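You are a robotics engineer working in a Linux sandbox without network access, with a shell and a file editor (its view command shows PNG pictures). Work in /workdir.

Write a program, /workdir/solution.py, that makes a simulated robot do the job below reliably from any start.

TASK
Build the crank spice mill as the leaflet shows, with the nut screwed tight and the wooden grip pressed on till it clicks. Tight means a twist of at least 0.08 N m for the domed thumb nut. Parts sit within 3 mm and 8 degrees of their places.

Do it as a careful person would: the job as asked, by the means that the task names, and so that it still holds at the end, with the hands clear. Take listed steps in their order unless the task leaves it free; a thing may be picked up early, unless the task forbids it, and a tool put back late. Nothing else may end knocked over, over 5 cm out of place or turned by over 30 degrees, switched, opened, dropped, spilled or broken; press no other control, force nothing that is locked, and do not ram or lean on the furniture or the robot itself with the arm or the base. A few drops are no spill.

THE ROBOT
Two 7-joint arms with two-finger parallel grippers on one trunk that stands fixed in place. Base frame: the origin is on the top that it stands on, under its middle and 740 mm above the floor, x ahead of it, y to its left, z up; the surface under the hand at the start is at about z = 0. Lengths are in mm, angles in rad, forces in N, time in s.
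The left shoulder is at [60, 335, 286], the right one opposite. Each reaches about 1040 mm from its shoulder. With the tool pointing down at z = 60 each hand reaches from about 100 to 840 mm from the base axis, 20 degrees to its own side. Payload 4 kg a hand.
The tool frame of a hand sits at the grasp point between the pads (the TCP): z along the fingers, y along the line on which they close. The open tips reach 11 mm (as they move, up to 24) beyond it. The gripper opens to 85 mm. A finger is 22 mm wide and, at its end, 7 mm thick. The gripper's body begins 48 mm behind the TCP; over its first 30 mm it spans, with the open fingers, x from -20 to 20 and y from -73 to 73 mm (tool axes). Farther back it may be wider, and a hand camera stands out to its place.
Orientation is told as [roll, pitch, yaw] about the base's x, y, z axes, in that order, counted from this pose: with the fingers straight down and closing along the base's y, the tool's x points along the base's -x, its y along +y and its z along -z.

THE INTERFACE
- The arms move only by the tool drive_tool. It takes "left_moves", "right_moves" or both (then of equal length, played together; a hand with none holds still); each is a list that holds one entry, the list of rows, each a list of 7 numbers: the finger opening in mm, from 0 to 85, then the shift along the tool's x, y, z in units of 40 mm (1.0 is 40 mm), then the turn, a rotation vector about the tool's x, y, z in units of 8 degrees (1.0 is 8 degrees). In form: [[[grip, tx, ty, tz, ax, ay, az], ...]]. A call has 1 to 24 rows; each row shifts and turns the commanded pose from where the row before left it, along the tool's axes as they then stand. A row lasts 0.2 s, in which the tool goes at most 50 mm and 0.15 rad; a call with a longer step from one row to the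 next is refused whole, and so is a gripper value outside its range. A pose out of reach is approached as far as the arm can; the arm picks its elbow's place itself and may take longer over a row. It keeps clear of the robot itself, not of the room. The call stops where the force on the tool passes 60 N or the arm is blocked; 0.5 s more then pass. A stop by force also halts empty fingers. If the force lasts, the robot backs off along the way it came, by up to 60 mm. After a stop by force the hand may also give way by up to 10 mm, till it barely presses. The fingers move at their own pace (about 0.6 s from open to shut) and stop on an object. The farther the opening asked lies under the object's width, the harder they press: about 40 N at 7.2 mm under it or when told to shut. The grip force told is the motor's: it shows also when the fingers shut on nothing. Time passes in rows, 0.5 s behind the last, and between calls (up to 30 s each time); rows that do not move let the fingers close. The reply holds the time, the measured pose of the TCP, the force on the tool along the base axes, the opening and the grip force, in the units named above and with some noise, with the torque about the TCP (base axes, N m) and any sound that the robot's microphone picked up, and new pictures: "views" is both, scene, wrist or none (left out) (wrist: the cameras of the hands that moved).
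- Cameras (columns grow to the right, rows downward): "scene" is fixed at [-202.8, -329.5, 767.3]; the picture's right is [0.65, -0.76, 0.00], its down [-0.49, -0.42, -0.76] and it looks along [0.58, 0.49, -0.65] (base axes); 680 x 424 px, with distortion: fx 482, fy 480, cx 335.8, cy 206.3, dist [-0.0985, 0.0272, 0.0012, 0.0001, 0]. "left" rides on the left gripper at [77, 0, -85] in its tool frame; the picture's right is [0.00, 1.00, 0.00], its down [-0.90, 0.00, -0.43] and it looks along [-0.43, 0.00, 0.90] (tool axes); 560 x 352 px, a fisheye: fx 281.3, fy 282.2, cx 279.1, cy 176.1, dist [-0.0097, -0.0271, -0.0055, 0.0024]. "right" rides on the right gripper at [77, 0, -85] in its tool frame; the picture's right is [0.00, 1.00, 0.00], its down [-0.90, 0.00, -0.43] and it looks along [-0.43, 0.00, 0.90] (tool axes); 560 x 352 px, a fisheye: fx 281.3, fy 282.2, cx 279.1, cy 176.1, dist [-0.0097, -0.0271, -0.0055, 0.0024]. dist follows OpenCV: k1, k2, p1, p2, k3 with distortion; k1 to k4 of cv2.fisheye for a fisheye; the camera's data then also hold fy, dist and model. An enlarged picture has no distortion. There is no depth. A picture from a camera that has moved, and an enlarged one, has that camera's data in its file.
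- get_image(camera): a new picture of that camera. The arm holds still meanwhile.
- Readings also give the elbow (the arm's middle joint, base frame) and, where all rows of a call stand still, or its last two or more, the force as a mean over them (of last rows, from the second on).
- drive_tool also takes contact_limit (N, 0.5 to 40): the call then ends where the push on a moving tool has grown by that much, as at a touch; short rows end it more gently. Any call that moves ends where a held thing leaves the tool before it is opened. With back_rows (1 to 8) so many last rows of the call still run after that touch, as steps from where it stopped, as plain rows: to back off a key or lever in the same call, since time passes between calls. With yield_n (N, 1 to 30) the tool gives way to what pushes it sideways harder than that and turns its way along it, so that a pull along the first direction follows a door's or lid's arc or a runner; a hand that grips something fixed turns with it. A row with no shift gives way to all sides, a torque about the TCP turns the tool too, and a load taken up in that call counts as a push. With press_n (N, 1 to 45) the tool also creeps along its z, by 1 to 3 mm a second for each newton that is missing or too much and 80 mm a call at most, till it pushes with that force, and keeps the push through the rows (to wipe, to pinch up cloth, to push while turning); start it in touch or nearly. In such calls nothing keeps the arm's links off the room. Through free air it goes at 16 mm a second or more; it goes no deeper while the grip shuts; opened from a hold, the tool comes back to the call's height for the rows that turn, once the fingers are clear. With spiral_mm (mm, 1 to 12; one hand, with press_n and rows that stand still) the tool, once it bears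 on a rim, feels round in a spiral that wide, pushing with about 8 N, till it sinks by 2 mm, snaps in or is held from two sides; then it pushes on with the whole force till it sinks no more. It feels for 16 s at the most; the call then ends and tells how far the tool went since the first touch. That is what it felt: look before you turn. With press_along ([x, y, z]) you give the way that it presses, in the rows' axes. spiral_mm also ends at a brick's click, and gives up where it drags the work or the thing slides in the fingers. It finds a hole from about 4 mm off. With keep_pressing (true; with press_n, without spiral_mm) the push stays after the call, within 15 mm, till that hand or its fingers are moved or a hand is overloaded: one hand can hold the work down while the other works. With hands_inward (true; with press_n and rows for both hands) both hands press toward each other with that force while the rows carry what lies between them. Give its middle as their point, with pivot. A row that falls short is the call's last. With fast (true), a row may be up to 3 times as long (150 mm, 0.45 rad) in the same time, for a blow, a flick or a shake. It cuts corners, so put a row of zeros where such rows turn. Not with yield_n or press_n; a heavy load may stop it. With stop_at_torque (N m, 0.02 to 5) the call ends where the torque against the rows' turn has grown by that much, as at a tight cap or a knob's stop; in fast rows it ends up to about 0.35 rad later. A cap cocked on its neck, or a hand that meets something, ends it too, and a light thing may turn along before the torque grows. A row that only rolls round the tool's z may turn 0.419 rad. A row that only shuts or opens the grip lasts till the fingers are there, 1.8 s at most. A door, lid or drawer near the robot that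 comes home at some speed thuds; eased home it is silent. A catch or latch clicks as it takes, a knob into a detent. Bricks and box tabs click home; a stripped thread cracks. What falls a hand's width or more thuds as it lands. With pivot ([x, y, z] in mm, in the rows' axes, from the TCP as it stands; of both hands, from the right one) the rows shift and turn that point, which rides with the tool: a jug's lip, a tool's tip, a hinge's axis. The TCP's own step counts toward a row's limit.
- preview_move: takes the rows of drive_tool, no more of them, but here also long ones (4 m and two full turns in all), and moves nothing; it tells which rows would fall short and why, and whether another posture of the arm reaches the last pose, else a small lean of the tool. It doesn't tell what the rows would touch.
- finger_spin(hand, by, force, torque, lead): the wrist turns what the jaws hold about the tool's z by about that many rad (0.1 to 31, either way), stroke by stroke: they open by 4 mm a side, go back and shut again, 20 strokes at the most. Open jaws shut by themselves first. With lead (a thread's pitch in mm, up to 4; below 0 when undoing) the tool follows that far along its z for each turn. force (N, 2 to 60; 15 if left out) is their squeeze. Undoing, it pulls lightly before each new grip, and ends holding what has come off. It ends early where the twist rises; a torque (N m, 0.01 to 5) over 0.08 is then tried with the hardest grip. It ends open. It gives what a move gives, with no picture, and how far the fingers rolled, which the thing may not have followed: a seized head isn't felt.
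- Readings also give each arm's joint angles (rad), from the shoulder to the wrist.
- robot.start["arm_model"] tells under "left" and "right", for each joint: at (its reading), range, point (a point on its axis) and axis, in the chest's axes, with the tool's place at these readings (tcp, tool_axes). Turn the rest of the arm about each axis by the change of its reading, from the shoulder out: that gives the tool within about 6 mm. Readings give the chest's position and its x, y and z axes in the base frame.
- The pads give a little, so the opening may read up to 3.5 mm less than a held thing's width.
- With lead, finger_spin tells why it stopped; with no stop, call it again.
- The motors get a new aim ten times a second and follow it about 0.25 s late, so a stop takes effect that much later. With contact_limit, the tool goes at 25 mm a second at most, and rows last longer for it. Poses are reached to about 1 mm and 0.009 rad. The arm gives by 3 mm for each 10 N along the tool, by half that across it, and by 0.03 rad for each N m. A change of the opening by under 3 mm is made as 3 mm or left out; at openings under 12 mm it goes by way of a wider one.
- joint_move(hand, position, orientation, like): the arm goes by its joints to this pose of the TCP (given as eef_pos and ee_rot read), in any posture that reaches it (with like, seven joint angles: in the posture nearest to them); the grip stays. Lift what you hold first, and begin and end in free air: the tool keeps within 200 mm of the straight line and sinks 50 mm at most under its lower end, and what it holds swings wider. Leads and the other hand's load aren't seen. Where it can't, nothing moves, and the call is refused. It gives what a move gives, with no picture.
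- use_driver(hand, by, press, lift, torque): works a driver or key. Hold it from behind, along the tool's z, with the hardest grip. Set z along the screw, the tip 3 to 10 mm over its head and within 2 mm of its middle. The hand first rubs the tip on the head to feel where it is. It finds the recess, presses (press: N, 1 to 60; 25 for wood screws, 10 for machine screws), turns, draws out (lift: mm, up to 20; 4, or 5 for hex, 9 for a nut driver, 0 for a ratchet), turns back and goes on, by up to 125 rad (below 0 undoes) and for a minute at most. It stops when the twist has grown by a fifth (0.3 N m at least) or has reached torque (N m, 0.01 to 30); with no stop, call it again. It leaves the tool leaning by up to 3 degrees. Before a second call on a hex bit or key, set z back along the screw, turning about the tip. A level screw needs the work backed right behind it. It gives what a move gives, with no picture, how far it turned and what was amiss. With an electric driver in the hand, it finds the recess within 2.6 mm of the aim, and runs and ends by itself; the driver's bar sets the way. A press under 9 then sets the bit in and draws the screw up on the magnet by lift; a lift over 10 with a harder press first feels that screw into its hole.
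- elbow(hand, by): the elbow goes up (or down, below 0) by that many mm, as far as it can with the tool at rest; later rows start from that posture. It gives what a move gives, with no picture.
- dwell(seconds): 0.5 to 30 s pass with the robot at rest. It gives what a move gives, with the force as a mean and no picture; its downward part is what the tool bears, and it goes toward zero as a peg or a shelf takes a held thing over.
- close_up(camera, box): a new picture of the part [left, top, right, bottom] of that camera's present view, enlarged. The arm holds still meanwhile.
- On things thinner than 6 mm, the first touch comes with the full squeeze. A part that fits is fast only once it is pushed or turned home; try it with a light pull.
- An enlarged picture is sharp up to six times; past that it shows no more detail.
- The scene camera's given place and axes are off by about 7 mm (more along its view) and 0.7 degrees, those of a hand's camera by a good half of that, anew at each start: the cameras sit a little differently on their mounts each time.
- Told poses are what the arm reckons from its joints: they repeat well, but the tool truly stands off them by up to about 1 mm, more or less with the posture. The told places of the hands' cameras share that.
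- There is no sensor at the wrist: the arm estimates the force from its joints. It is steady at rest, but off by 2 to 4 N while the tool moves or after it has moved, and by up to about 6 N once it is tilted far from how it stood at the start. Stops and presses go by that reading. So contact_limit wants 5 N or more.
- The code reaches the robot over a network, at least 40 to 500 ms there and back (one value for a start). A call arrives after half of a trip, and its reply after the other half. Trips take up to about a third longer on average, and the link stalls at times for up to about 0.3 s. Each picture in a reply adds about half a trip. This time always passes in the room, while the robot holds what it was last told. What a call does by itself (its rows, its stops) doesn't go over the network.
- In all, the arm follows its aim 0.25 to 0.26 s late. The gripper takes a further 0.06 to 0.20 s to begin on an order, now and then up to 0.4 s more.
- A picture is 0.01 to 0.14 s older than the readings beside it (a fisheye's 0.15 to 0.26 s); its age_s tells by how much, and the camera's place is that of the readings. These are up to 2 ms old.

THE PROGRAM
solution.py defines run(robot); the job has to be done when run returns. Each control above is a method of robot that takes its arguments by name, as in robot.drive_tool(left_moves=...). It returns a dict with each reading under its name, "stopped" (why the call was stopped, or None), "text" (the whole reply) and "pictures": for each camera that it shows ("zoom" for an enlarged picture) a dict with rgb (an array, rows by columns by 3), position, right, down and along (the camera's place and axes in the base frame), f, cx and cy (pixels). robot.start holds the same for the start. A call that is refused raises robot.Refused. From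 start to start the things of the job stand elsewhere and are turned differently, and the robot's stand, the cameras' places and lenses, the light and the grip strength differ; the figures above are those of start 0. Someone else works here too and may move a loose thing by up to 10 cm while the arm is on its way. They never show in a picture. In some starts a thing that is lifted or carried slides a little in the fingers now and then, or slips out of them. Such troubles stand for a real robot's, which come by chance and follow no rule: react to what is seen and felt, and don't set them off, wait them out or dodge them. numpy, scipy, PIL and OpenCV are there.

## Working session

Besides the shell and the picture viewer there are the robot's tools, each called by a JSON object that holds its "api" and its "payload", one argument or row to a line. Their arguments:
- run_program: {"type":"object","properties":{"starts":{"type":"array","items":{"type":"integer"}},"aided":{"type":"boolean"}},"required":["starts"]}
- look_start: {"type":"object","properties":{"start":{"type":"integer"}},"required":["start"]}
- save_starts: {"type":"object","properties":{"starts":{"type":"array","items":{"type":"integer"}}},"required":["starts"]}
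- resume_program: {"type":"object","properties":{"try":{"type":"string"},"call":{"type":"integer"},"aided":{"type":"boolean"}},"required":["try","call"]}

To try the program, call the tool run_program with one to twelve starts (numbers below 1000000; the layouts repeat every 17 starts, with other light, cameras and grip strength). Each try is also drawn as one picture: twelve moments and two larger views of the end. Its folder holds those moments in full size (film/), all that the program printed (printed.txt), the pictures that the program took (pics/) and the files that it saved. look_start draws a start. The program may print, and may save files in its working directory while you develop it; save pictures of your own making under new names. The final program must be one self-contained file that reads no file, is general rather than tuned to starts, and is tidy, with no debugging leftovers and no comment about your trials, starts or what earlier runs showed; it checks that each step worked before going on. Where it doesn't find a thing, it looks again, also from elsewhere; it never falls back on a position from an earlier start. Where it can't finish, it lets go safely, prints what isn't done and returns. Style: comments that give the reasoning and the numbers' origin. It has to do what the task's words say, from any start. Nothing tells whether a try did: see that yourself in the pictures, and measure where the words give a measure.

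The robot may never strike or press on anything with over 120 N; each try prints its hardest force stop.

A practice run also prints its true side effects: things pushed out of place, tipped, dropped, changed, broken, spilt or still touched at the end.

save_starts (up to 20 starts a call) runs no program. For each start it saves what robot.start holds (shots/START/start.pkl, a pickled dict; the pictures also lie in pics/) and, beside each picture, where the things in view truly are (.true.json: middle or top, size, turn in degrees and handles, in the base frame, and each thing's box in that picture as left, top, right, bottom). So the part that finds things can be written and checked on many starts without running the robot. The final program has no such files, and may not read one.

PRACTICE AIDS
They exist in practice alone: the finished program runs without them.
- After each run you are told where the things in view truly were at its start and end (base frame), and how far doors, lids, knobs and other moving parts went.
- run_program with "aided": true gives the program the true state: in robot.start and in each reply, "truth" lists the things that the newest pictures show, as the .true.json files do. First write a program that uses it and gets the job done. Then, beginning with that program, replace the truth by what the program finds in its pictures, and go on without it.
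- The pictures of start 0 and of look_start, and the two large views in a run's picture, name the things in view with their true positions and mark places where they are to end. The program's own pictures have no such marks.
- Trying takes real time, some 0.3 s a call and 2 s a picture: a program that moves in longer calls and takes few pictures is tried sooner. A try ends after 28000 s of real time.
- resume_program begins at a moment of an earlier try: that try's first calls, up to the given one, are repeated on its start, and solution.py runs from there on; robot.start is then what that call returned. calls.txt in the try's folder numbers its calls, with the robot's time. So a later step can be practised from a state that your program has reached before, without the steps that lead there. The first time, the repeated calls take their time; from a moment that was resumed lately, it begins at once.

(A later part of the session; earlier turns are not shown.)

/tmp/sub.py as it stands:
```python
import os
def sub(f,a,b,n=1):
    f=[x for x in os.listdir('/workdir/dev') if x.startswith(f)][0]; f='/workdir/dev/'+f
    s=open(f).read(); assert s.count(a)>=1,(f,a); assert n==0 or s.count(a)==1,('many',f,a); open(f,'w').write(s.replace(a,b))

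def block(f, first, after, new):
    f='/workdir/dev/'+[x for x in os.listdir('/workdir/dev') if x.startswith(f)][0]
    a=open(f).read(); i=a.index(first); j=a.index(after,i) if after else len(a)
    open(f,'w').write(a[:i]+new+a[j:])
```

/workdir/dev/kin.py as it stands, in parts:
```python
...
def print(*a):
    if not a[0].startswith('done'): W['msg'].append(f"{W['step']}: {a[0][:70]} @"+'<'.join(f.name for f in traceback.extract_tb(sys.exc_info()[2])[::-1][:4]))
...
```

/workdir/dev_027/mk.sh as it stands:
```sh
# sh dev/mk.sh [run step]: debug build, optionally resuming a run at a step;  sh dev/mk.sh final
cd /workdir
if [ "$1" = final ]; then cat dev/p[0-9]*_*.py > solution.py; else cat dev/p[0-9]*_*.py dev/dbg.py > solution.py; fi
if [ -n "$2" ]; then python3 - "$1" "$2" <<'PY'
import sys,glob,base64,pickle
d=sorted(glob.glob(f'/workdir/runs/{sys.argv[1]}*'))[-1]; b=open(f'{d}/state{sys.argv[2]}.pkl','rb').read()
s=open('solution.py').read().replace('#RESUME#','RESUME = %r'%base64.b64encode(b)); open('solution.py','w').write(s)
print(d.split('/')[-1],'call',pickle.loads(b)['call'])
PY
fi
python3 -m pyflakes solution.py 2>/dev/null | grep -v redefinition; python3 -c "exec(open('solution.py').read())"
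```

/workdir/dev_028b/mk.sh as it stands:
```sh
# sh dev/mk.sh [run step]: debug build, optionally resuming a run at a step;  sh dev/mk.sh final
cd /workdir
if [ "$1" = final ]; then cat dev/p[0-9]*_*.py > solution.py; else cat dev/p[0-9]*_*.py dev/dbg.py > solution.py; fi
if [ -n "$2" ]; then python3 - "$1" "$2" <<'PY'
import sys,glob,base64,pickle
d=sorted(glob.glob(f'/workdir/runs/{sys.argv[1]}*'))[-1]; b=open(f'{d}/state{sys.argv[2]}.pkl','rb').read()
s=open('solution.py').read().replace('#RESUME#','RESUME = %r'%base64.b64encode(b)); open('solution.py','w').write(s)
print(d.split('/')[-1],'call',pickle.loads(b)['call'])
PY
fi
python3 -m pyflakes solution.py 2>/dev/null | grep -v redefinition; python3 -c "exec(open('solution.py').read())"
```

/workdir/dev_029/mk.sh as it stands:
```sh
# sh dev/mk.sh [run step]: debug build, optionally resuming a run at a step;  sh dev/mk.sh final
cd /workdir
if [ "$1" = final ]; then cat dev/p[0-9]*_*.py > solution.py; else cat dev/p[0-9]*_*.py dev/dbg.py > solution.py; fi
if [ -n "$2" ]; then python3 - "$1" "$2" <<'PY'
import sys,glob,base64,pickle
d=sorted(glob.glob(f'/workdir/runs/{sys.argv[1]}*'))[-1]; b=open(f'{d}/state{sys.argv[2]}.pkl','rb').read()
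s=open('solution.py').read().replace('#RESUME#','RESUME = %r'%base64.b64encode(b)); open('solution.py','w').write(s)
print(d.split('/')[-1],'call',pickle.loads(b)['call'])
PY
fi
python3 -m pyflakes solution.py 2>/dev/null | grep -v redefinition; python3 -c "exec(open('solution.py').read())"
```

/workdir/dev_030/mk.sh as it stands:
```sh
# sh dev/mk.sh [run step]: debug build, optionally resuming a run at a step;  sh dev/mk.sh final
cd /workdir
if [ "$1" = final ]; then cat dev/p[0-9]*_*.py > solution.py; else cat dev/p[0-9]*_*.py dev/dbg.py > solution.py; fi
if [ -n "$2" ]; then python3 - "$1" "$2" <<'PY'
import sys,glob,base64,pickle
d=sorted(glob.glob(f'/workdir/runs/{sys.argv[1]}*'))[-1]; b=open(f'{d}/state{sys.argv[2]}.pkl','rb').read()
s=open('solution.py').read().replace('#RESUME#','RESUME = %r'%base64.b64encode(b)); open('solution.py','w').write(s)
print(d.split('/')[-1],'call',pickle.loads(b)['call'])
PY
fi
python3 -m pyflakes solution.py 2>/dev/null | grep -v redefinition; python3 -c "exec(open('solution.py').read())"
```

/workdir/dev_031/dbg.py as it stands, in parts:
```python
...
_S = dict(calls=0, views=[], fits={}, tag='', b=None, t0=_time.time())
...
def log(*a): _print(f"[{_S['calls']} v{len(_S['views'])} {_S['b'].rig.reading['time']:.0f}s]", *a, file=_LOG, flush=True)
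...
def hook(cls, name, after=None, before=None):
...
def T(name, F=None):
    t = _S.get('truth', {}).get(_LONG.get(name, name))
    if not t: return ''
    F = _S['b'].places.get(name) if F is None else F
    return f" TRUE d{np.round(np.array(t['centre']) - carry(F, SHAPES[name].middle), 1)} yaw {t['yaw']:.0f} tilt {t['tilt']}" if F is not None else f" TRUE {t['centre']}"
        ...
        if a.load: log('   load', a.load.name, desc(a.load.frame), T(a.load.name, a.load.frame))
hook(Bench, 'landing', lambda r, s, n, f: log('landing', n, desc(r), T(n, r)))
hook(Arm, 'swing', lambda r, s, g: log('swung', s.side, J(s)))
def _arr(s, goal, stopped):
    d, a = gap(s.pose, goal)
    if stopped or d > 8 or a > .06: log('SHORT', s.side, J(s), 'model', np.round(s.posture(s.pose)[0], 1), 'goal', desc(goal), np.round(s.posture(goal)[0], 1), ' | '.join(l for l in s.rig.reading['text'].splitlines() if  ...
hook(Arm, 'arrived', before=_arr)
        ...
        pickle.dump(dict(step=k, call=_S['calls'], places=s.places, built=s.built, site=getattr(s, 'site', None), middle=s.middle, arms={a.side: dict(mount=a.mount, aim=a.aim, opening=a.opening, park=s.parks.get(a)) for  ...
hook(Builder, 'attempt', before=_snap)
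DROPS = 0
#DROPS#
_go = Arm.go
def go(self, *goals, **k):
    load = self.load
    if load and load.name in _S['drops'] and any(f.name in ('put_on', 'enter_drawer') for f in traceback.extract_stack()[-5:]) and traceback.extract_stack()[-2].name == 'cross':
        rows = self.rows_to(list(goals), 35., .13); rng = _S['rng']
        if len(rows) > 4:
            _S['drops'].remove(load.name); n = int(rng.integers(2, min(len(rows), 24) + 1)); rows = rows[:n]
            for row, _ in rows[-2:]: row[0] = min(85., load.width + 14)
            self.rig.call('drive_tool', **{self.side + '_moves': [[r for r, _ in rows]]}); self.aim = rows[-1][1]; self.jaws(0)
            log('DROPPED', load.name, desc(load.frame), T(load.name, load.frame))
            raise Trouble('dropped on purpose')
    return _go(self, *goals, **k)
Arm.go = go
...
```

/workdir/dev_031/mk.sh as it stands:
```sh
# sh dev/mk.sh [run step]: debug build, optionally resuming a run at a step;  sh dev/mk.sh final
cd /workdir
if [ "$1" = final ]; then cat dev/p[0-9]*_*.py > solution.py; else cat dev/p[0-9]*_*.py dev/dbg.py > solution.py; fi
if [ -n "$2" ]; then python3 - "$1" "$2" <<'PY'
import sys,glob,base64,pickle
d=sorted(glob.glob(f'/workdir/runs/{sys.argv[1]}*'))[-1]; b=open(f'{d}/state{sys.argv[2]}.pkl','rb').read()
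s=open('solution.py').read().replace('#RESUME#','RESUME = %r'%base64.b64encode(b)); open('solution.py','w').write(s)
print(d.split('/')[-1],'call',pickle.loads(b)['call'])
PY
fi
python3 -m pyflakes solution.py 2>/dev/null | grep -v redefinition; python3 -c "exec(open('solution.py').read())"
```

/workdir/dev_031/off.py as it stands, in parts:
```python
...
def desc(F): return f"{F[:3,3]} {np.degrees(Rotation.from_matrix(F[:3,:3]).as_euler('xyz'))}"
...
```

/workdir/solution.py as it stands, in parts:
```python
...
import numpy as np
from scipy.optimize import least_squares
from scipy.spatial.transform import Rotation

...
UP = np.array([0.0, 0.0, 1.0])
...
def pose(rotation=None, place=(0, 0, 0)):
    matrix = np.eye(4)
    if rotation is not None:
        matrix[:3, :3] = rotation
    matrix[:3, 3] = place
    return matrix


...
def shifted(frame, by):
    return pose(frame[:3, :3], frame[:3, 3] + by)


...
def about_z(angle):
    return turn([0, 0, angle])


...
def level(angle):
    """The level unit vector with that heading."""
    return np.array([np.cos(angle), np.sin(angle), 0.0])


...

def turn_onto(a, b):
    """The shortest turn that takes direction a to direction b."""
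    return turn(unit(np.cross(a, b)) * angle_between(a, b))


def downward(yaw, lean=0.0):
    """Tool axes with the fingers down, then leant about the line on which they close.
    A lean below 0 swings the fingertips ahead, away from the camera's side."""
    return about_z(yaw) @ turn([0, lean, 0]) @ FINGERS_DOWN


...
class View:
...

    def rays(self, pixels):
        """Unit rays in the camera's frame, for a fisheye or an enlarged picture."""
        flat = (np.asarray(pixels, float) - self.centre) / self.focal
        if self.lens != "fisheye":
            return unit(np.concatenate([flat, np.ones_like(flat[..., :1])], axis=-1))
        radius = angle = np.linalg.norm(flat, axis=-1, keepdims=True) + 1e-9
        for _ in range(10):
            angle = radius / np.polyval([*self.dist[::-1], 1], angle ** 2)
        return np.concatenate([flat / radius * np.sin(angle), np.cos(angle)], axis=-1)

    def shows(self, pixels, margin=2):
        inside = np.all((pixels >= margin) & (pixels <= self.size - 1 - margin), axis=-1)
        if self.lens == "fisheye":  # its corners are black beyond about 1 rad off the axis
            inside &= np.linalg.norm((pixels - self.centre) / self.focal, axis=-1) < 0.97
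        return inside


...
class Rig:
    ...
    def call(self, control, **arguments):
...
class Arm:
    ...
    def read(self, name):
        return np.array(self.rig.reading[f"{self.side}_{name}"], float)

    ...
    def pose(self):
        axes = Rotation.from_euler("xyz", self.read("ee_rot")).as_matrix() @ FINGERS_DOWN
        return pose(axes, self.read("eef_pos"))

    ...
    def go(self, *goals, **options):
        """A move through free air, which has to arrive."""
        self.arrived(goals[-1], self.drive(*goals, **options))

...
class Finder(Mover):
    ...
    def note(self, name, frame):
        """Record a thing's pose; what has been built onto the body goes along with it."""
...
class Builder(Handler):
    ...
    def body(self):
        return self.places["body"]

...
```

```bash
cd /workdir; cat > /tmp/e4.py <<'E'
exec(open('/tmp/sub.py').read())
sub('p1_', 'from scipy.optimize import least_squares\n', '')
block('p1_', 'def turn_onto', 'def downward', '')
E
python3 /tmp/e4.py; sh dev/mk.sh final; cat > dev/unused.py <<'E'
import ast,re,collections
s=open('/workdir/solution.py').read(); t=ast.parse(s)
defs=[]
for n in ast.walk(t):
    if isinstance(n,(ast.FunctionDef,ast.ClassDef)): defs.append(n.name)
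    if isinstance(n,ast.Name) and isinstance(n.ctx,ast.Store) and n.id.isupper(): defs.append(n.id)
    if isinstance(n,ast.Attribute) and isinstance(n.ctx,ast.Store): defs.append('.'+n.attr)
use=collections.Counter([n.id for n in ast.walk(t) if isinstance(n,ast.Name) and isinstance(n.ctx,ast.Load)]+[n.attr for n in ast.walk(t) if isinstance(n,ast.Attribute) and isinstance(n.ctx,ast.Load)])
print('unused',sorted({d for d in defs if not use[d.lstrip('.')] and not d.startswith('__')}))
for f in ast.walk(t):
    if isinstance(f,ast.FunctionDef):
        st={n.id for n in ast.walk(f) if isinstance(n,ast.Name) and isinstance(n.ctx,ast.Store)}|{a.arg for a in f.args.args}
        ld={n.id for n in ast.walk(f) if isinstance(n,ast.Name) and isinstance(n.ctx,ast.Load)}
        u={x for x in st-ld if not x.startswith('_') and x!='self'}
        if u: print(f.name,u)
import builtins
top={n.name for n in ast.walk(t) if isinstance(n,(ast.FunctionDef,ast.ClassDef))}|{n.id for n in ast.walk(t) if isinstance(n,ast.Name) and isinstance(n.ctx,ast.Store)}|{a.arg for n in ast.walk(t) if isinstance(n,ast.arguments) for a in n.args+n.kwonlyargs+[x for x in (n.vararg,n.kwarg) if x]}|{(a.asname or a.name) for n in ast.walk(t) if isinstance(n,(ast.Import,ast.ImportFrom)) for a in n.names}|{n.name for n in ast.walk(t) if isinstance(n,ast.ExceptHandler)}|set(dir(builtins))
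print('undefined',{n.id for n in ast.walk(t) if isinstance(n,ast.Name)}-top)
E
python3 dev/unused.py; export OMP_NUM_THREADS=1; (python3 dev/kin.py 0 1 2 3 4 5 6 7 8 > /tmp/k_a.txt 2>&1 &) ; (python3 dev/kin.py 9 10 11 12 13 14 15 16 > /tmp/k_b.txt 2>&1 &); sleep 560; cat /tmp/k_a.txt /tmp/k_b.txt | cut -c1-330
```

```text
unused ['rays', 'run']
seating {'arm', 'hold', 'width', 'name'}
undefined set()
0 OK 82s calls 291 t 748 worst (0.56, 'left', 'survey', [281.0, 268.0, 277.0], [-0.3, 0.1, 0.0, 1.9, 0.0, 1.4, 0.0], 431) 
     body:l draw:l draw:r ring:l spin:l hopp:l cove:l coll:l sett:r cran:r0.7 nut:l grip:l nut:l
1 OK 83s calls 314 t 845 worst (0.59, 'left', 'survey', [371.0, 300.0, 250.0], [-0.1, 0.1, 0.0, 2.0, 0.0, 1.1, 0.0], 416) 
     body:l draw:r ring:l spin:l hopp:l cove:r0.4 coll:r sett:r cran:r0.4 cran:l nut:r grip:r0.4 nut:r
2 OK 77s calls 286 t 743 worst (0.59, 'left', 'survey', [371.0, 297.0, 250.0], [-0.1, 0.1, 0.0, 2.0, 0.0, 1.1, 0.0], 416) 
     draw:l ring:r spin:l hopp:l cove:r coll:r sett:r cran:r cran:r nut:r grip:r0.4 nut:r
3 OK 79s calls 287 t 741 worst (0.73, 'right', 'press_grip_on', [212.0, -342.0, 258.0], [-0.0, 0.1, 0.0, 2.1, 0.0, 1.5, 0.0], 382) 
     body:l draw:l ring:l spin:l hopp:l cove:r coll:r sett:r cran:r nut:r grip:r0.4 nut:r
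4 OK 65s calls 287 t 754 worst (0.62, 'left', 'hopper', [373.0, 348.0, 273.0], [-0.3, 0.1, 0.0, 2.0, -0.4, 1.2, 0.3], 421) 
     body:r draw:r ring:l0.4 spin:l hopp:l cove:r coll:r sett:r cran:r nut:r grip:r0.4 nut:r
5 OK 74s calls 304 t 783 worst (0.73, 'left', 'survey', [267.0, 162.0, 209.0], [-0.6, 0.1, 0.0, 2.2, 0.1, 1.0, 1.1], 360) 
     body:l draw:l0.6 draw:r ring:l0.4 spin:l hopp:l cove:r coll:r sett:r cran:r cran:r nut:l grip:l0.4 nut:l
6 OK 75s calls 294 t 789 worst (0.59, 'left', 'survey', [371.0, 299.0, 250.0], [-0.1, 0.1, 0.0, 2.0, 0.0, 1.1, 0.0], 416) 
     body:l draw:l ring:r spin:l hopp:l cove:r0.4 coll:r sett:r cran:r nut:r grip:r0.4 nut:r
9 OK 75s calls 279 t 745 worst (0.63, 'right', 'setting ring', [364.0, -386.0, 249.0], [-0.2, 0.1, 0.0, 2.0, -0.0, 1.1, 1.8], 413) 
     body:l draw:l ring:r spin:l hopp:l cove:r0.4 coll:r sett:r cran:r nut:r grip:r0.5 nut:r
10 OK 81s calls 299 t 801 worst (0.55, 'right', 'press_grip_on', [216.0, -412.0, 121.0], [-0.2, 0.2, 0.0, 2.4, 0.2, 0.8, 0.4], 280) 
     body:l draw:l ring:r spin:l hopp:l cove:r coll:r sett:r cran:r nut:r grip:r0.4 nut:r
11 OK 78s calls 319 t 838 worst (0.79, 'right', 'press_grip_on', [161.0, -236.0, 36.0], [0.5, 0.6, 0.0, 2.5, -0.2, 0.5, -0.0], 267) 
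     body:l draw:l0.6 draw:r ring:l0.4 spin:l hopp:l cove:l coll:r sett:r cran:l cran:r nut:r grip:r0.4 nut:r
12 OK 96s calls 304 t 794 worst (0.87, 'left', 'cover', [350.0, 268.0, 265.0], [-0.2, 0.0, 0.0, 2.0, -0.0, 1.1, -0.1], 414) 
     body:l draw:l0.4 draw:r ring:l spin:l hopp:l cove:l coll:l sett:l cran:l cran:l nut:l grip:r nut:l
13 OK 62s calls 296 t 778 worst (0.57, 'left', 'survey', [371.0, 285.0, 250.0], [-0.1, 0.1, 0.0, 2.0, 0.0, 1.1, 0.0], 417) 
     body:l draw:r ring:l spin:l hopp:l cove:r coll:r sett:r cran:r cran:r nut:r grip:r0.4 nut:r
14 OK 72s calls 299 t 784 worst (0.76, 'right', 'crank', [359.0, -430.0, 252.0], [-0.2, 0.0, 0.0, 2.0, 0.2, 1.0, 0.1], 402) 
     body:l draw:r ring:r spin:l hopp:l cove:r coll:r sett:r cran:r nut:r grip:r0.6 grip:r nut:r
15 OK 64s calls 303 t 805 worst (0.6, 'right', 'survey', [372.0, -314.0, 250.0], [0.1, 0.1, 0.0, 2.0, 0.0, 1.1, 0.4], 416) 
     body:l draw:r ring:l0.4 spin:l hopp:l cove:r coll:r cran:r0.5 sett:l cran:l nut:r grip:l nut:r
```

```bash
cd /workdir; cat /tmp/k_a.txt /tmp/k_b.txt | grep -A1 -E "^(7|8|16) " | cut -c1-200; grep -c OK /tmp/k_a.txt /tmp/k_b.txt; grep -n "\.rays" dev/*.py | cut -c1-80 | head; cat > /tmp/e5.py <<'E'
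exec(open('/tmp/sub.py').read())
block('p2', '    def rays(self', '    def shows(self', '')
sub('dbg', '''hook(Builder, 'attempt', before=_snap)
''', '''hook(Builder, 'attempt', before=_snap)
SHIFTS = {}
#SHIFTS#
def _shift(s, step):
    k = _S.get('step', -1) + 1
    if k in SHIFTS and not _S.get('skip'):
        d = SHIFTS[k]; a = _S['rng'].uniform(0, 6.28)
        s.note('body', pose(about_z(d / 300 * _S['rng'].choice([-1, 1])) @ s.body[:3, :3], s.body[:3, 3] + d * level(a))); log('SHIFTED', d, desc(s.body))
hook(Builder, 'attempt', before=_shift)
def _miss(s, arm):
    if SHIFTS.pop('miss', 0):
        s.rig.call('finger_spin', hand=arm.side, by=7., force=15, torque=.15, lead=.8); arm.aim, arm.opening = arm.pose, arm.width
        arm.go(shifted(arm.aim, 30 * UP), rest=1); log('MISS')
hook(Builder, 'tighten', before=_miss)
''')
sub('dbg', "hook(Bench, 'landing', lambda r, s, n, f: log('landing', n, desc(r), T(n, r)))\n", "")
sub('dbg', "if stopped or d > 8 or a > .06: log('SHORT'", "if stopped or d > 13 or a > .06: log('SHORT'")
E
python3 /tmp/e5.py; sh dev/mk.sh; sed -i "s/#SHIFTS#/SHIFTS = {4: 9, 7: 60, 9: 25, 11: 12, 'miss': 1}/" solution.py; python3 -c "exec(open('solution.py').read())"
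```

```text
16 OK 63s calls 288 t 776 worst (0.84, 'right', 'collar', [275.0, -347.0, 242.0], [0.2, 0.0, 0.0, 2.1, 0.2, 1.2, 0.6], 376) 
     body:l draw:r ring:l0.5 spin:l hopp:l cove:r0.4 coll:r sett:r cran:r nut:r grip:r0.4 nut:r
/tmp/k_a.txt:7
/tmp/k_b.txt:8
```

{"api": "run_program", "payload": {
  "starts": [82,84,90],
  "aided": true
}}

```text
start 82: the program ran to its end; ended at 1805 s after 801 calls; force stops 0; side effects: none; picture: runs/035_start82/film.png
truly, at the start (base frame, mm): mill body middle [365.0, -110.0, 43.0], turned -91.0 degrees; grounds drawer middle [259.0, 101.0, 24.0], turned -89.0 degrees; ring burr middle [241.0, 227.0, 19.0], turned -96.0 degrees; burr spindle middle [450.0, 67.0, 78.0], turned -95.0 degrees; brass hopper middle [390.0, 173.0, 29.0], turned -95.0 degrees; hopper cover middle [303.0, -336.0, 17.0], turned 101.0 degrees; spacer collar middle [401.0, -280.0, 10.0], turned -90.0 degrees; setting ring middle [401.0, -335.0, 9.0], turned -90.0 degrees; crank arm middle [398.0, -433.0, 24.0], turned 1.0 degrees; domed thumb nut middle [401.0, -393.0, 14.0], turned -90.0 degrees; crank grip middle [170.0, -342.0, 17.0], turned -121.0 degrees; crank tray middle [376.0, -335.0, 7.0], turned -90.0 degrees; leaflet middle [636.0, -110.0, 133.0], turned -90.0 degrees; burr tray middle [355.0, 126.0, 8.0], turned -95.0 degrees
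truly, at the end (base frame, mm): mill body middle [402.0, -108.0, 43.0], turned -90.0 degrees; grounds drawer middle [382.0, -108.0, 32.0], turned -90.0 degrees; burr spindle middle [401.0, -109.0, 125.0], turned 87.0 degrees; brass hopper middle [402.0, -109.0, 111.0], turned -156.0 degrees; hopper cover middle [401.0, -109.0, 143.0], turned 176.0 degrees; setting ring middle [401.0, -110.0, 174.0], turned 52.0 degrees; crank arm middle [399.0, -149.0, 187.0], turned -93.0 degrees; domed thumb nut middle [401.0, -110.0, 197.0], turned -121.0 degrees; crank grip middle [397.0, -189.0, 194.0], turned -78.0 degrees; crank tray middle [376.0, -335.0, 7.0], turned -90.0 degrees
trouble: the body doesn't show where it stood
the body is not where it was
trouble: the spindle's tip doesn't show where it should
the body is not where it was
trouble: the spindle's tip doesn't show where it should
the body is not where it was
trouble: the nut didn't get tight
the body is not where it was
the mill is built

start 84: the program ran to its end; ended at 1856 s after 872 calls; force stops 0; side effects: none; picture: runs/035_start84/film.png
truly, at the start (base frame, mm): mill body middle [314.0, -89.0, 43.0], turned 131.0 degrees; grounds drawer middle [242.0, 101.0, 24.0], turned -88.0 degrees; ring burr middle [199.0, 200.0, 19.0], turned 59.0 degrees; burr spindle middle [421.0, 107.0, 78.0], turned -88.0 degrees; brass hopper middle [348.0, 204.0, 29.0], turned -88.0 degrees; hopper cover middle [206.0, -343.0, 17.0], turned -84.0 degrees; spacer collar middle [308.0, -306.0, 10.0], turned -84.0 degrees; setting ring middle [314.0, -361.0, 9.0], turned -84.0 degrees; crank arm middle [379.0, -384.0, 25.0], turned 124.0 degrees; domed thumb nut middle [320.0, -418.0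, 14.0], turned -84.0 degrees; crank grip middle [169.0, -429.0, 21.0], turned -69.0 degrees; crank tray middle [289.0, -364.0, 7.0], turned -84.0 degrees; leaflet middle [595.0, -131.0, 133.0], turned -90.0 degrees; burr tray middle [320.0, 153.0, 8.0], turned -88.0 degrees
truly, at the end (base frame, mm): mill body middle [403.0, -92.0, 43.0], turned -90.0 degrees; grounds drawer middle [383.0, -93.0, 32.0], turned -90.0 degrees; burr spindle middle [403.0, -92.0, 125.0], turned -89.0 degrees; brass hopper middle [404.0, -92.0, 111.0], turned -103.0 degrees; hopper cover middle [404.0, -92.0, 143.0], turned -99.0 degrees; spacer collar middle [403.0, -92.0, 162.0], turned 86.0 degrees; setting ring middle [403.0, -93.0, 174.0], turned -116.0 degrees; crank arm middle [404.0, -132.0, 187.0], turned -88.0 degrees; domed thumb nut middle [403.0, -93.0, 197.0], turned -99.0 degrees; crank grip middle [405.0, -172.0, 194.0], turned -122.0 degrees; crank tray middle [289.0, -364.0, 7.0], turned -84.0 degrees
trouble: the body doesn't show where it stood
trouble: the spindle's tip doesn't show where it should
the body is not where it was
looking for the body: the left hand can't get a view of [ 254. -531.   43.]
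looking for the body: the left hand has no free way
looking for the body: the left hand can't get a view of [  40. -546.    0.]
trouble: the body is not to be found
the body is not where it was
trouble: the spindle's tip doesn't show where it should
the body is not where it was
trouble: the nut didn't get tight
the body is not where it was
the mill is built

start 90: the program ran to its end; ended at 1798 s after 874 calls; force stops 0; side effects: none; picture: runs/035_start90/film.png
truly, at the start (base frame, mm): mill body middle [291.0, 194.0, 43.0], turned -159.0 degrees; grounds drawer middle [196.0, 380.0, 24.0], turned -90.0 degrees; ring burr middle [4.0, 473.0, 15.0], turned 4.0 degrees; burr spindle middle [376.0, 380.0, 78.0], turned -90.0 degrees; brass hopper middle [306.0, 480.0, 29.0], turned -90.0 degrees; hopper cover middle [196.0, -5.0, 17.0], turned -90.0 degrees; spacer collar middle [301.0, 20.0, 10.0], turned -90.0 degrees; setting ring middle [301.0, -35.0, 9.0], turned -90.0 degrees; crank arm middle [233.0, 80.0, 14.0], turned 178.0 degrees; domed thumb nut middle [301.0, -93.0, 14.0], turned -90.0 degrees; crank grip middle [108.0, 6.0, 17.0], turned 131.0 degrees; crank tray middle [276.0, -35.0, 7.0], turned -90.0 degrees; leaflet middle [542.0, 194.0, 133.0], turned -91.0 degrees; burr tray middle [276.0, 430.0, 8.0], turned -90.0 degrees
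truly, at the end (base frame, mm): mill body middle [373.0, 159.0, 43.0], turned -87.0 degrees; grounds drawer middle [353.0, 157.0, 32.0], turned -87.0 degrees; burr spindle middle [373.0, 159.0, 125.0], turned -4.0 degrees; brass hopper middle [372.0, 159.0, 111.0], turned 5.0 degrees; hopper cover middle [373.0, 159.0, 143.0], turned 18.0 degrees; spacer collar middle [373.0, 159.0, 162.0], turned 16.0 degrees; setting ring middle [373.0, 159.0, 173.0], turned -119.0 degrees; crank arm middle [371.0, 119.0, 186.0], turned -94.0 degrees; domed thumb nut middle [373.0, 159.0, 201.0], turned -24.0 degrees; crank grip middle [108.0, 6.0, 17.0], turned 131.0 degrees; leaflet middle [542.0, 194.0, 133.0], turned -91.0 degrees; crank tray middle [276.0, -35.0, 7.0], turned -90.0 degrees; burr tray middle [276.0, 430.0, 8.0], turned -90.0 degrees
trouble: the pictures of the body don't agree
trouble: the spindle catches 36.8 mm over its seat
trouble: the left hand fell 25 mm and 0.11 rad short (no reason given)
trouble: the left hand fell 38 mm and 0.11 rad short (no reason given)
the body is not where it was
trouble: the body is not to be found
the body is not where it was
trouble: the spindle's tip doesn't show where it should
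the body is not where it was
trouble: the nut didn't get tight
trouble: the left hand fell 10 mm and 0.81 rad short (out of reach)
trouble: the left hand fell 27 mm and 1.92 rad short (out of reach)
trouble: the left hand fell 27 mm and 1.91 rad short (out of reach)
trouble: the left hand fell 26 mm and 1.91 rad short (out of reach)
trouble: the left hand fell 219 mm and 0.32 rad short (out of reach)
trouble: the left hand fell 218 mm and 0.32 rad short (out of reach)
trouble: the left hand fell 216 mm and 0.32 rad short (out of reach)
trouble: the left hand fell 214 mm and 0.31 rad short (out of reach)
trouble: the left hand fell 214 mm and 0.32 rad short (out of reach)
not done: screw the nut tight; press the grip on; point the crank
```

```bash
cd /workdir; grep -v -E "landing|^\S+ \S+ \S+    (mount|[a-z ]+ \[)" runs/035_start90/log.txt | awk '/STEP 4/{p=1} /STEP 6/{p=0} p' | cut -c1-420 | head -50
```

```text
[304 v101 583s] STEP 4 real 747s
[312 v104 595s] inspect left spindle True [0.64] [375.9 380.    5. ][ 0.   0.  -2.2]  TRUE d[ 0.1 -0.  -0.3] yaw -90 tilt 0
[312 v104 595s] grasp spindle left cost 0.25 [375.8 376.9 157.6][180.   14.3 -92.2] open 20.9 strain 0.0
[324 v106 609s] held spindle w 6.0 [0.6] [375.6 380.9   5.4][ 0.4  0.1 -2.2] J [ 0.3  0.3  0.5  2.1 -0.5  0.8 -1.1]  TRUE d[ 0.3 -0.4 -0.7] yaw -91 tilt 0
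[327 v107 616s] check spindle 0.53   TRUE d[ 0.2 -0.1 -0.8] yaw -30 tilt 0
[328 v108 616s] entry [0.26] [342.1 165.2   0. ][  0.    0.  -90.8]  TRUE d[-0.1  3.8 -0. ] yaw -91 tilt 0
[335 v108 626s] lower True [342.2 164.7  87.8][-0.1 -0.1 59.9] F [-0.3 -0.8 -0.5]
[336 v108 627s] lower True [342.4 164.7  87.8][-0.1 -0.1 59.9] F [-0.4 -0.9 -0.5]
[337 v108 628s] lower True [342.4 164.8  87.8][-0.1 -0.1 59.9] F [ 0.2 -0.9 -0.4]
[338 v108 630s] trouble: the spindle catches 36.8 mm over its seat
[338 v108 630s]    at sink < put_on < stack < attempt [('left', '[344.1 163.8 261.8][-179.9   13.4  -30.1]', 6.0), ('right', '[ 384.5 -287.1  243.4][179.9   0.1   7.2]', 85.2)]
[345 v110 642s] inspect right body True [0.57 0.68] [341.7 168.7   0. ][  0.    0.  -90.9]  TRUE d[ 0.3  0.3 -0. ] yaw -91 tilt 0
[350 v111 654s] check spindle 0.6 SLID [-0.8  2.2  0. ][1.  0.4 0.1]  TRUE d[ 0.2 -0.1 -0.9] yaw -30 tilt 1
[351 v112 654s] entry [0.56] [341.7 168.5   0. ][  0.    0.  -90.8]  TRUE d[ 0.3  0.5 -0. ] yaw -91 tilt 0
[358 v112 666s] lower False [342.4 168.2  63.9][-0.2  0.2 60.1] F [-0.5 -0.5 -0.5]
[364 v112 674s] lower True [342.6 168.4  51.7][-0.1 -0.2 59.9] F [-0.8 -0.8  2.1]
[364 v112 674s] release spindle [342.6 168.4  51.7][-0.1 -0.2 59.9] J [-0.1  0.4  0.5  1.8 -0.2  1.2  0.2]
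[366 v112 677s] done: put the spindle on
[366 v112 677s] STEP 5 real 905s
[370 v114 686s] inspect left hopper True [0.62 0.64] [306.1 480.3   4. ][0. 0. 0.]  TRUE d[-0.2 -0.3  0. ] yaw -90 tilt 0
[370 v114 686s] grasp hopper left cost 0.0 [338.  448.4  51.2][ 161.1    0.  -135. ] open 21.7 strain 0.0
[380 v116 705s] held hopper w 7.2 [0.49] [304.8 479.7   3.9][-0.5  0.7  0.1] J [ 0.4  0.6  0.3  2.2 -0.7  0.7 -1.9]  TRUE d[ 0.4 -0.3 -0. ] yaw -90 tilt 0
[384 v117 715s] check hopper 0.58 SLID [0.5 0.9 0.9][ 1.1 -0.4 -0.3]  TRUE d[ 0.1 -0.7 -0.3] yaw 0 tilt 1
[385 v118 715s] entry [0.48] [341.8 169.4   0. ][  0.    0.  -90.9]  TRUE d[ 0.2 -0.4 -0. ] yaw -91 tilt 0
[388 v118 723s] lower False [340.6 169.3 101.9][ 0.3  0.1 89.9] F [-0.3 -1.1 -0.1]
[391 v118 729s] lower True [342.6 170.1  88.8][ 0.1  0.2 90.3] F [ 0.4  1.  -0.1]
[391 v118 729s] release hopper [342.6 170.1  88.8][ 0.1  0.2 90.3] J [ 0.1  0.5  0.3  2.   0.2  0.9 -0.7]
[393 v118 732s] done: put the hopper on
```

```bash
cd /workdir; grep -v -E "landing" runs/035_start90/log.txt | awk '/STEP 10/{p=1} p' | cut -c1-520 | head -42
```

```text
[813 v231 1635s] STEP 10 real 2172s
[820 v233 1650s] crank [0.59 0.55] [372.9 158.5 180.4][  1.    6.8 -91.3]  TRUE d[ 0.2  0.1 -0.7] yaw -91 tilt 8  TRUE d[ 0.8 -0.6  0. ] yaw -90 tilt 0  TRUE d[ 0.5 -0.5  0.5] yaw 131 tilt 0
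[825 v235 1661s] inspect left nut True [0.45 0.59] [301.1 -93.1   4. ][0. 0. 0.]  TRUE d[-0.1  0.1  0. ] yaw -90 tilt 0
[825 v235 1661s] grasp nut left cost 0.0 [301.1 -93.1  29.5][-180.    0. -135.] open 38.3 strain 0.0
[839 v237 1678s] held nut w 23.2 [0.66] [300.9 -93.3   3.8][-1.8  1.6 -0.1] J [-0.9  0.8  0.3  1.7 -0.3  0.7 -1. ]  TRUE d[-0.2  0.1  0.2] yaw -90 tilt 0
[843 v238 1688s] check nut 0.64   TRUE d[ 0.3 -0.3  0.4] yaw 15 tilt 0
[844 v239 1688s] entry [0.72] [372.1 158.8  51. ][ 0.   0.  75.6]  TRUE d[-0.1  0.2  0.7] yaw -1 tilt 0
[851 v239 1699s] lower False [372.3 158.1 192. ][  0.   0. 105.] F [-0.9 -0.4  2.4]
[858 v239 1740s] spin 6.999 [373.  159.3 216.2][-179.9    0.1  108.8] 35.6 [0.16, 0.01, 0.19]
[859 v239 1741s] MISS
[860 v239 1744s] STOP finger_spin the jaws are shut, and hold nothing
[860 v239 1744s] spin 0.0 [373.  159.7 246.7][-179.9    0.2  108.9] 0.0 [0.07, 0.02, 0.0]
[863 v239 1748s] trouble: the nut didn't get tight
[863 v239 1748s]    at screw_nut_on < attempt [('left', '[372.8 159.5 280.8][-179.9    0.2  108.8]', 0.0), ('right', '[368.1   9.9 176.6][-127.2   89.9  -38.5]', 40.4)]
[866 v239 1765s] SHORT left [ 0.2  1.2  2.2  1.8 -1.1  2.1 -3.1] model [-0.5  0.2  0.   1.8  0.   1.2  1.9] goal [381.  155.  265.9][-179.9    0.1   34.8] [-0.5  0.2  0.   1.8  0.   1.2  1.1] time: 1764.8 | left hand out of reach, approached as far as the arm can: row 7 (row 7: joint 6, 7 at its end (1 is at the shoulder); short by 1.0 mm and 0.07 rad) | left joints allow a turn about the tool's z of: [0.0, -6.283]
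[866 v239 1765s] trouble: the left hand fell 10 mm and 0.81 rad short (out of reach)
[866 v239 1765s]    at arrived < go < go < cross < travel < face < look < inspect < locate < sight_mill < sight_crank < screw_nut_on < attempt [('left', '[375.8 157.1 274.3][-179.7    0.2   81.3]', 85.2), ('right', '[ 386.3 -284.9  244.6][179.9   0.2   7.8]', 40.4)]
[867 v239 1769s] SHORT left [ 0.2  1.2  2.2  1.8 -1.   2.  -3.1] model [-0.5  0.2  0.   1.8  0.   1.2  1.9] goal [387.8 150.9 252.4][180.    0.  -28.7] [-0.5  0.2  0.   1.8 -0.   1.1 -0. ] time: 1768.8 | left hand out of reach, approached as far as the arm can: row 2 (row 2: joint 6, 7 at its end (1 is at the shoulder); short by 1.0 mm and 0.087 rad) | left joints allow a turn about the tool's z of: [0.0, -6.283]
[867 v239 1769s] trouble: the left hand fell 27 mm and 1.92 rad short (out of reach)
[867 v239 1769s]    at arrived < go < go < cross < travel < face < look < inspect < locate < sight_mill < sight_crank < screw_nut_on < attempt [('left', '[374.2 156.9 274.9][-179.8    0.1   81.3]', 85.2), ('right', '[ 386.3 -284.8  244.6][179.9   0.2   7.8]', 40.4)]
[868 v239 1773s] SHORT left [ 0.2  1.2  2.2  1.8 -1.1  2.  -3.1] model [-0.5  0.2  0.   1.8  0.   1.2  1.9] goal [387.8 150.9 252.4][180.    0.  -28.7] [-0.5  0.2  0.   1.8 -0.   1.1 -0. ] time: 1772.7 | left hand out of reach, approached as far as the arm can: row 2 (row 2: joint 6, 7 at its end (1 is at the shoulder); short by 2.0 mm and 0.087 rad) | left joints allow a turn about the tool's z of: [0.0, -6.283]
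[868 v239 1773s] trouble: the left hand fell 27 mm and 1.91 rad short (out of reach)
[868 v239 1773s]    at arrived < go < go < cross < travel < face < look < inspect < locate < sight_mill < sight_crank < screw_nut_on < attempt [('left', '[374.3 157.  274.8][179.8   0.3  80.8]', 85.2), ('right', '[ 386.3 -284.8  244.6][179.9   0.2   7.8]', 40.4)]
[869 v239 1777s] SHORT left [ 0.2  1.2  2.2  1.8 -1.1  2.  -3.1] model [-0.5  0.2  0.   1.8  0.   1.2  1.9] goal [387.8 150.9 252.4][180.    0.  -28.7] [-0.5  0.2  0.   1.8 -0.   1.1 -0. ] time: 1776.7 | left hand out of reach, approached as far as the arm can: row 2 (row 2: joint 6, 7 at its end (1 is at the shoulder); short by 2.0 mm and 0.087 rad) | left joints allow a turn about the tool's z of: [0.0, -6.283]
[869 v239 1777s] trouble: the left hand fell 26 mm and 1.91 rad short (out of reach)
[869 v239 1777s]    at arrived < go < go < cross < travel < face < look < inspect < locate < sight_mill < sight_crank < screw_nut_on < attempt [('left', '[373.5 156.1 273.6][179.8   0.3  80.8]', 85.2), ('right', '[ 386.3 -284.8  244.6][179.9   0.2   7.8]', 40.4)]
[869 v239 1777s] SHIFTED 12 [373.  146.9   0. ][  0.    0.  -89.4]
[869 v239 1777s] STEP 11 real 2494s
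[869 v239 1777s] STEP 12 real 2494s
[869 v239 1777s] STEP 13 real 2494s
[869 v239 1777s] STEP 14 real 2494s
[870 v239 1781s] SHORT left [ 0.2  1.2  2.2  1.8 -1.   2.  -3.1] model [-0.5  0.2  0.   1.8  0.   1.2  1.9] goal [401.2 375.4 259.3][179.9   0.1  62.5] [0.1 0.1 0.  1.9 0.  1.1 1. ] time: 1780.9 | left hand out of reach, approached as far as the arm can: row 2 (row 2: joint 6, 7 at its end (1 is at the shoulder); short by 31.0 mm and 0.052 rad) | left joints allow a turn about the tool's z of: [0.0, -6.283]
[870 v239 1781s] trouble: the left hand fell 219 mm and 0.32 rad short (out of reach)
[870 v239 1781s]    at arrived < go < go < cross < park < attempt [('left', '[373.4 158.9 273.6][179.8   0.3  80.9]', 85.2), ('right', '[ 386.3 -284.8  244.6][179.9   0.2   7.8]', 40.4)]
[871 v239 1785s] SHORT left [ 0.2  1.2  2.2  1.8 -1.   2.  -3.1] model [-0.5  0.2  0.   1.8  0.   1.2  1.9] goal [400.3 376.4 259.3][179.9   0.1  62.5] [0.1 0.1 0.  1.9 0.  1.1 1. ] time: 1785.2 | left hand out of reach, approached as far as the arm can: row 2 (row 2: joint 6, 7 at its end (1 is at the shoulder); short by 30.0 mm and 0.052 rad) | left joints allow a turn about the tool's z of: [0.0, -6.283]
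[871 v239 1785s] trouble: the left hand fell 218 mm and 0.32 rad short (out of reach)
[871 v239 1785s]    at arrived < go < go < cross < park < attempt [('left', '[372.7 160.9 272.6][179.8   0.4  80.9]', 85.2), ('right', '[ 386.3 -284.8  244.6][179.9   0.2   7.8]', 40.4)]
[872 v239 1789s] SHORT left [ 0.2  1.2  2.2  1.8 -1.   2.  -3.1] model [-0.5  0.2  0.   1.8  0.   1.2  1.9] goal [399.4 377.  258.8][179.9   0.2  62.5] [0.1 0.1 0.  1.9 0.  1.1 0.9] time: 1789.2 | left hand out of reach, approached as far as the arm can: row 2 (row 2: joint 6, 7 at its end (1 is at the shoulder); short by 30.0 mm and 0.052 rad) | left joints allow a turn about the tool's z of: [0.0, -6.283]
[872 v239 1789s] trouble: the left hand fell 216 mm and 0.32 rad short (out of reach)
[872 v239 1789s]    at arrived < go < go < cross < park < attempt [('left', '[373.1 163.3 271.4][179.8   0.3  80.9]', 85.2), ('right', '[ 386.3 -284.8  244.6][179.9   0.2   7.8]', 40.4)]
[873 v239 1793s] SHORT left [ 0.2  1.2  2.2  1.8 -1.   2.  -3.1] model [-0.5  0.1  0.   1.8  0.   1.2  1.9] goal [398.9 378.1 258.2][179.9   0.1  62.6] [0.1 0.1 0.  1.9 0.  1.1 0.9] time: 1793.4 | left hand out of reach, approached as far as the arm can: row 2 (row 2: joint 6, 7 at its end (1 is at the shoulder); short by 30.0 mm and 0.052 rad) | left joints allow a turn about the tool's z of: [0.0, -6.283]
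[873 v239 1793s] trouble: the left hand fell 214 mm and 0.31 rad short (out of reach)
```

```bash
cd /workdir; grep -v -E "landing" runs/035_start90/log.txt | awk '/STEP 6/{p=1} /STEP 8/{p=0} p' | grep -v -E "lower|check" | cut -c1-300 | tail -n +7 | head -48; echo; grep -h "entry" runs/03[015]*/log.txt | grep -E "\[ *[0-9. -]+ 0\. \]\[" | awk '{print $5}' | tr -d '[]' | sort -n | head -8 | xargs
```

```text
[436 v124 799s] done: put the cover on
[436 v124 799s] SHIFTED 60 [381.2 214.7   0. ][  0.    0.  -79.4]
[436 v124 799s] STEP 7 real 1095s
[443 v126 830s] inspect left collar True [0.73 0.69] [301.3  20.2   4. ][0. 0. 0.]  TRUE d[-0.4 -0.2  0. ] yaw -90 tilt 0
[443 v126 830s] grasp collar left cost 0.25 [302.1  23.2  32.1][180.   14.3  75. ] open 33 strain 0.0
[444 v126 844s] SHORT left [-0.6  0.5  0.2  2.1 -0.   0.4  2.2] model [-0.8  0.5  0.   2.1  0.3  0.4  1.9] goal [303.3  27.6  50.1][180.   14.3  75. ] [-0.7  0.6  0.   2.2  0.7  0.4  1.4] time: 844.2 | left joints allow a turn about the tool's z of: [6.283, -2.094]
[446 v126 847s] trouble: the left hand fell 25 mm and 0.11 rad short (no reason given)
[446 v126 847s]    at arrived < go < go < cross < travel < grasp < pick < fetch < put_on < stack < attempt [('left', '[319.   31.5  68.6][177.8   8.9  77.3]', 32.8), ('right', '[ 384.9 -287.9  241.3][180.    0.2   7.1]', 33.6)]
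[448 v126 854s] SHORT left [ 0.5  0.3  0.9  2.  -0.1  1.   0.5] model [-0.3  0.2  0.   2.   0.1  1.   0.2] goal [351.5 213.7 252.4][180.    0.    2.8] [-0.4  0.1  0.   2.   0.   1.1  0.4] time: 854.2 | left joints allow a turn about the tool's z of: [4.887, -2.793]
[450 v126 857s] trouble: the left hand fell 38 mm and 0.11 rad short (no reason given)
[450 v126 857s]    at arrived < go < go < cross < travel < face < look < inspect < locate < sight_mill < put_on < stack < attempt [('left', '[355.3 220.8 215.4][175.4   3.4  -0.3]', 84.8), ('right', '[ 384.9 -287.9  241.2][180.    0.2   7.1]', 33.6)]
[456 v128 864s] inspect left body False [0.09 0.06] [384.  213.5   0. ][  0.    0.  -81.6]  TRUE d[-11.  -54.5  -0. ] yaw -87 tilt 0
[456 v128 864s] the body is not where it was
[456 v128 864s] seek body
[456 v128 864s] round body [381.17 214.69   0.  ]  TRUE d[ -8.2 -55.7  -0. ] yaw -87 tilt 0
[460 v130 872s] round body [381.17 214.69   0.  ]  TRUE d[ -8.2 -55.7  -0. ] yaw -87 tilt 0
[464 v132 883s] round body [200. 194.   0.]  TRUE d[ -8.2 -55.7  -0. ] yaw -87 tilt 0
[471 v134 900s] round body [200. 194.   0.]  TRUE d[ -8.2 -55.7  -0. ] yaw -87 tilt 0
[475 v136 911s] round body [200. 314.   0.]  TRUE d[ -8.2 -55.7  -0. ] yaw -87 tilt 0
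[481 v138 928s] round body [440. 424.   0.]  TRUE d[ -8.2 -55.7  -0. ] yaw -87 tilt 0
[487 v140 945s] round body [200.  74.   0.]  TRUE d[ -8.2 -55.7  -0. ] yaw -87 tilt 0
[493 v142 959s] round body [440. -36.   0.]  TRUE d[ -8.2 -55.7  -0. ] yaw -87 tilt 0
[504 v146 985s] inspect left body False [0.25 0.39] [372.2 158.9   0. ][0.  0.  2.9]  TRUE d[ 0.8  0.1 -0. ] yaw -87 tilt 0
[508 v148 990s] inspect left body False [0.14 0.14] [373.5 128.1   0. ][ 0.   0.  -0.1]  TRUE d[-0.5 30.9 -0. ] yaw -87 tilt 0
[508 v148 990s] round body [520. 524.   0.]  TRUE d[ -8.2 -55.7  -0. ] yaw -87 tilt 0
[513 v150 1002s] round body [200. 524.   0.]  TRUE d[ -8.2 -55.7  -0. ] yaw -87 tilt 0
[517 v152 1011s] round body [ 60. 374.   0.]  TRUE d[ -8.2 -55.7  -0. ] yaw -87 tilt 0
[527 v156 1035s] inspect right body False [0.07 0.07] [226.  258.9   0. ][ 0.  0. -0.]  TRUE d[147.  -99.9  -0. ] yaw -87 tilt 0
[527 v156 1035s] round body [ 520. -136.    0.]  TRUE d[ -8.2 -55.7  -0. ] yaw -87 tilt 0
[532 v158 1048s] round body [60. 14.  0.]  TRUE d[ -8.2 -55.7  -0. ] yaw -87 tilt 0
[538 v160 1061s] round body [380. 594.   0.]  TRUE d[ -8.2 -55.7  -0. ] yaw -87 tilt 0
[544 v162 1079s] round body [ 200. -136.    0.]  TRUE d[ -8.2 -55.7  -0. ] yaw -87 tilt 0
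[559 v166 1116s] inspect right body False [0.05 0.09] [ 309.3 -204.5    0. ][ 0.   0.  -0.2]  TRUE d[ 63.7 363.5  -0. ] yaw -87 tilt 0
[559 v166 1116s] round body [ 380. -206.    0.]  TRUE d[ -8.2 -55.7  -0. ] yaw -87 tilt 0
[563 v168 1125s] round body [ 40. 644.   0.]  TRUE d[ -8.2 -55.7  -0. ] yaw -87 tilt 0
[568 v170 1139s] round body [  40. -256.    0.]  TRUE d[ -8.2 -55.7  -0. ] yaw -87 tilt 0
[574 v172 1152s] trouble: the body is not to be found
[574 v172 1152s]    at seek < locate < sight_mill < put_on < stack < attempt [('left', '[296.3 559.9 245. ][180.    0.1  44.1]', 84.8), ('right', '[129.9 -95.1 273.3][179.9  17.1  60.1]', 84.8)]
[580 v174 1164s] inspect left body False [0.08 0.07] [384.1 214.7  -0. ][  0.   0. -82.]  TRUE d[-11.1 -55.7  -0. ] yaw -87 tilt 0
[580 v174 1164s] the body is not where it was
[580 v174 1164s] seek body
[580 v174 1164s] round body [381.17 214.69   0.  ]  TRUE d[ -8.2 -55.7  -0. ] yaw -87 tilt 0
[584 v176 1172s] round body [381.17 214.69   0.  ]  TRUE d[ -8.2 -55.7  -0. ] yaw -87 tilt 0
[588 v178 1182s] round body [200. 194.   0.]  TRUE d[ -8.2 -55.7  -0. ] yaw -87 tilt 0
[602 v182 1214s] inspect left body False [0.07 0.13] [363.1 158.5   0. ][0. 0. 3.]  TRUE d[ 9.9  0.5 -0. ] yaw -87 tilt 0
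[602 v182 1214s] round body [200. 194.   0.]  TRUE d[ -8.2 -55.7  -0. ] yaw -87 tilt 0
[609 v184 1231s] round body [200. 314.   0.]  TRUE d[ -8.2 -55.7  -0. ] yaw -87 tilt 0
[616 v186 1250s] round body [440. 424.   0.]  TRUE d[ -8.2 -55.7  -0. ] yaw -87 tilt 0

0.26 0.38 0.42 0.45 0.45 0.45 0.46 0.47
```

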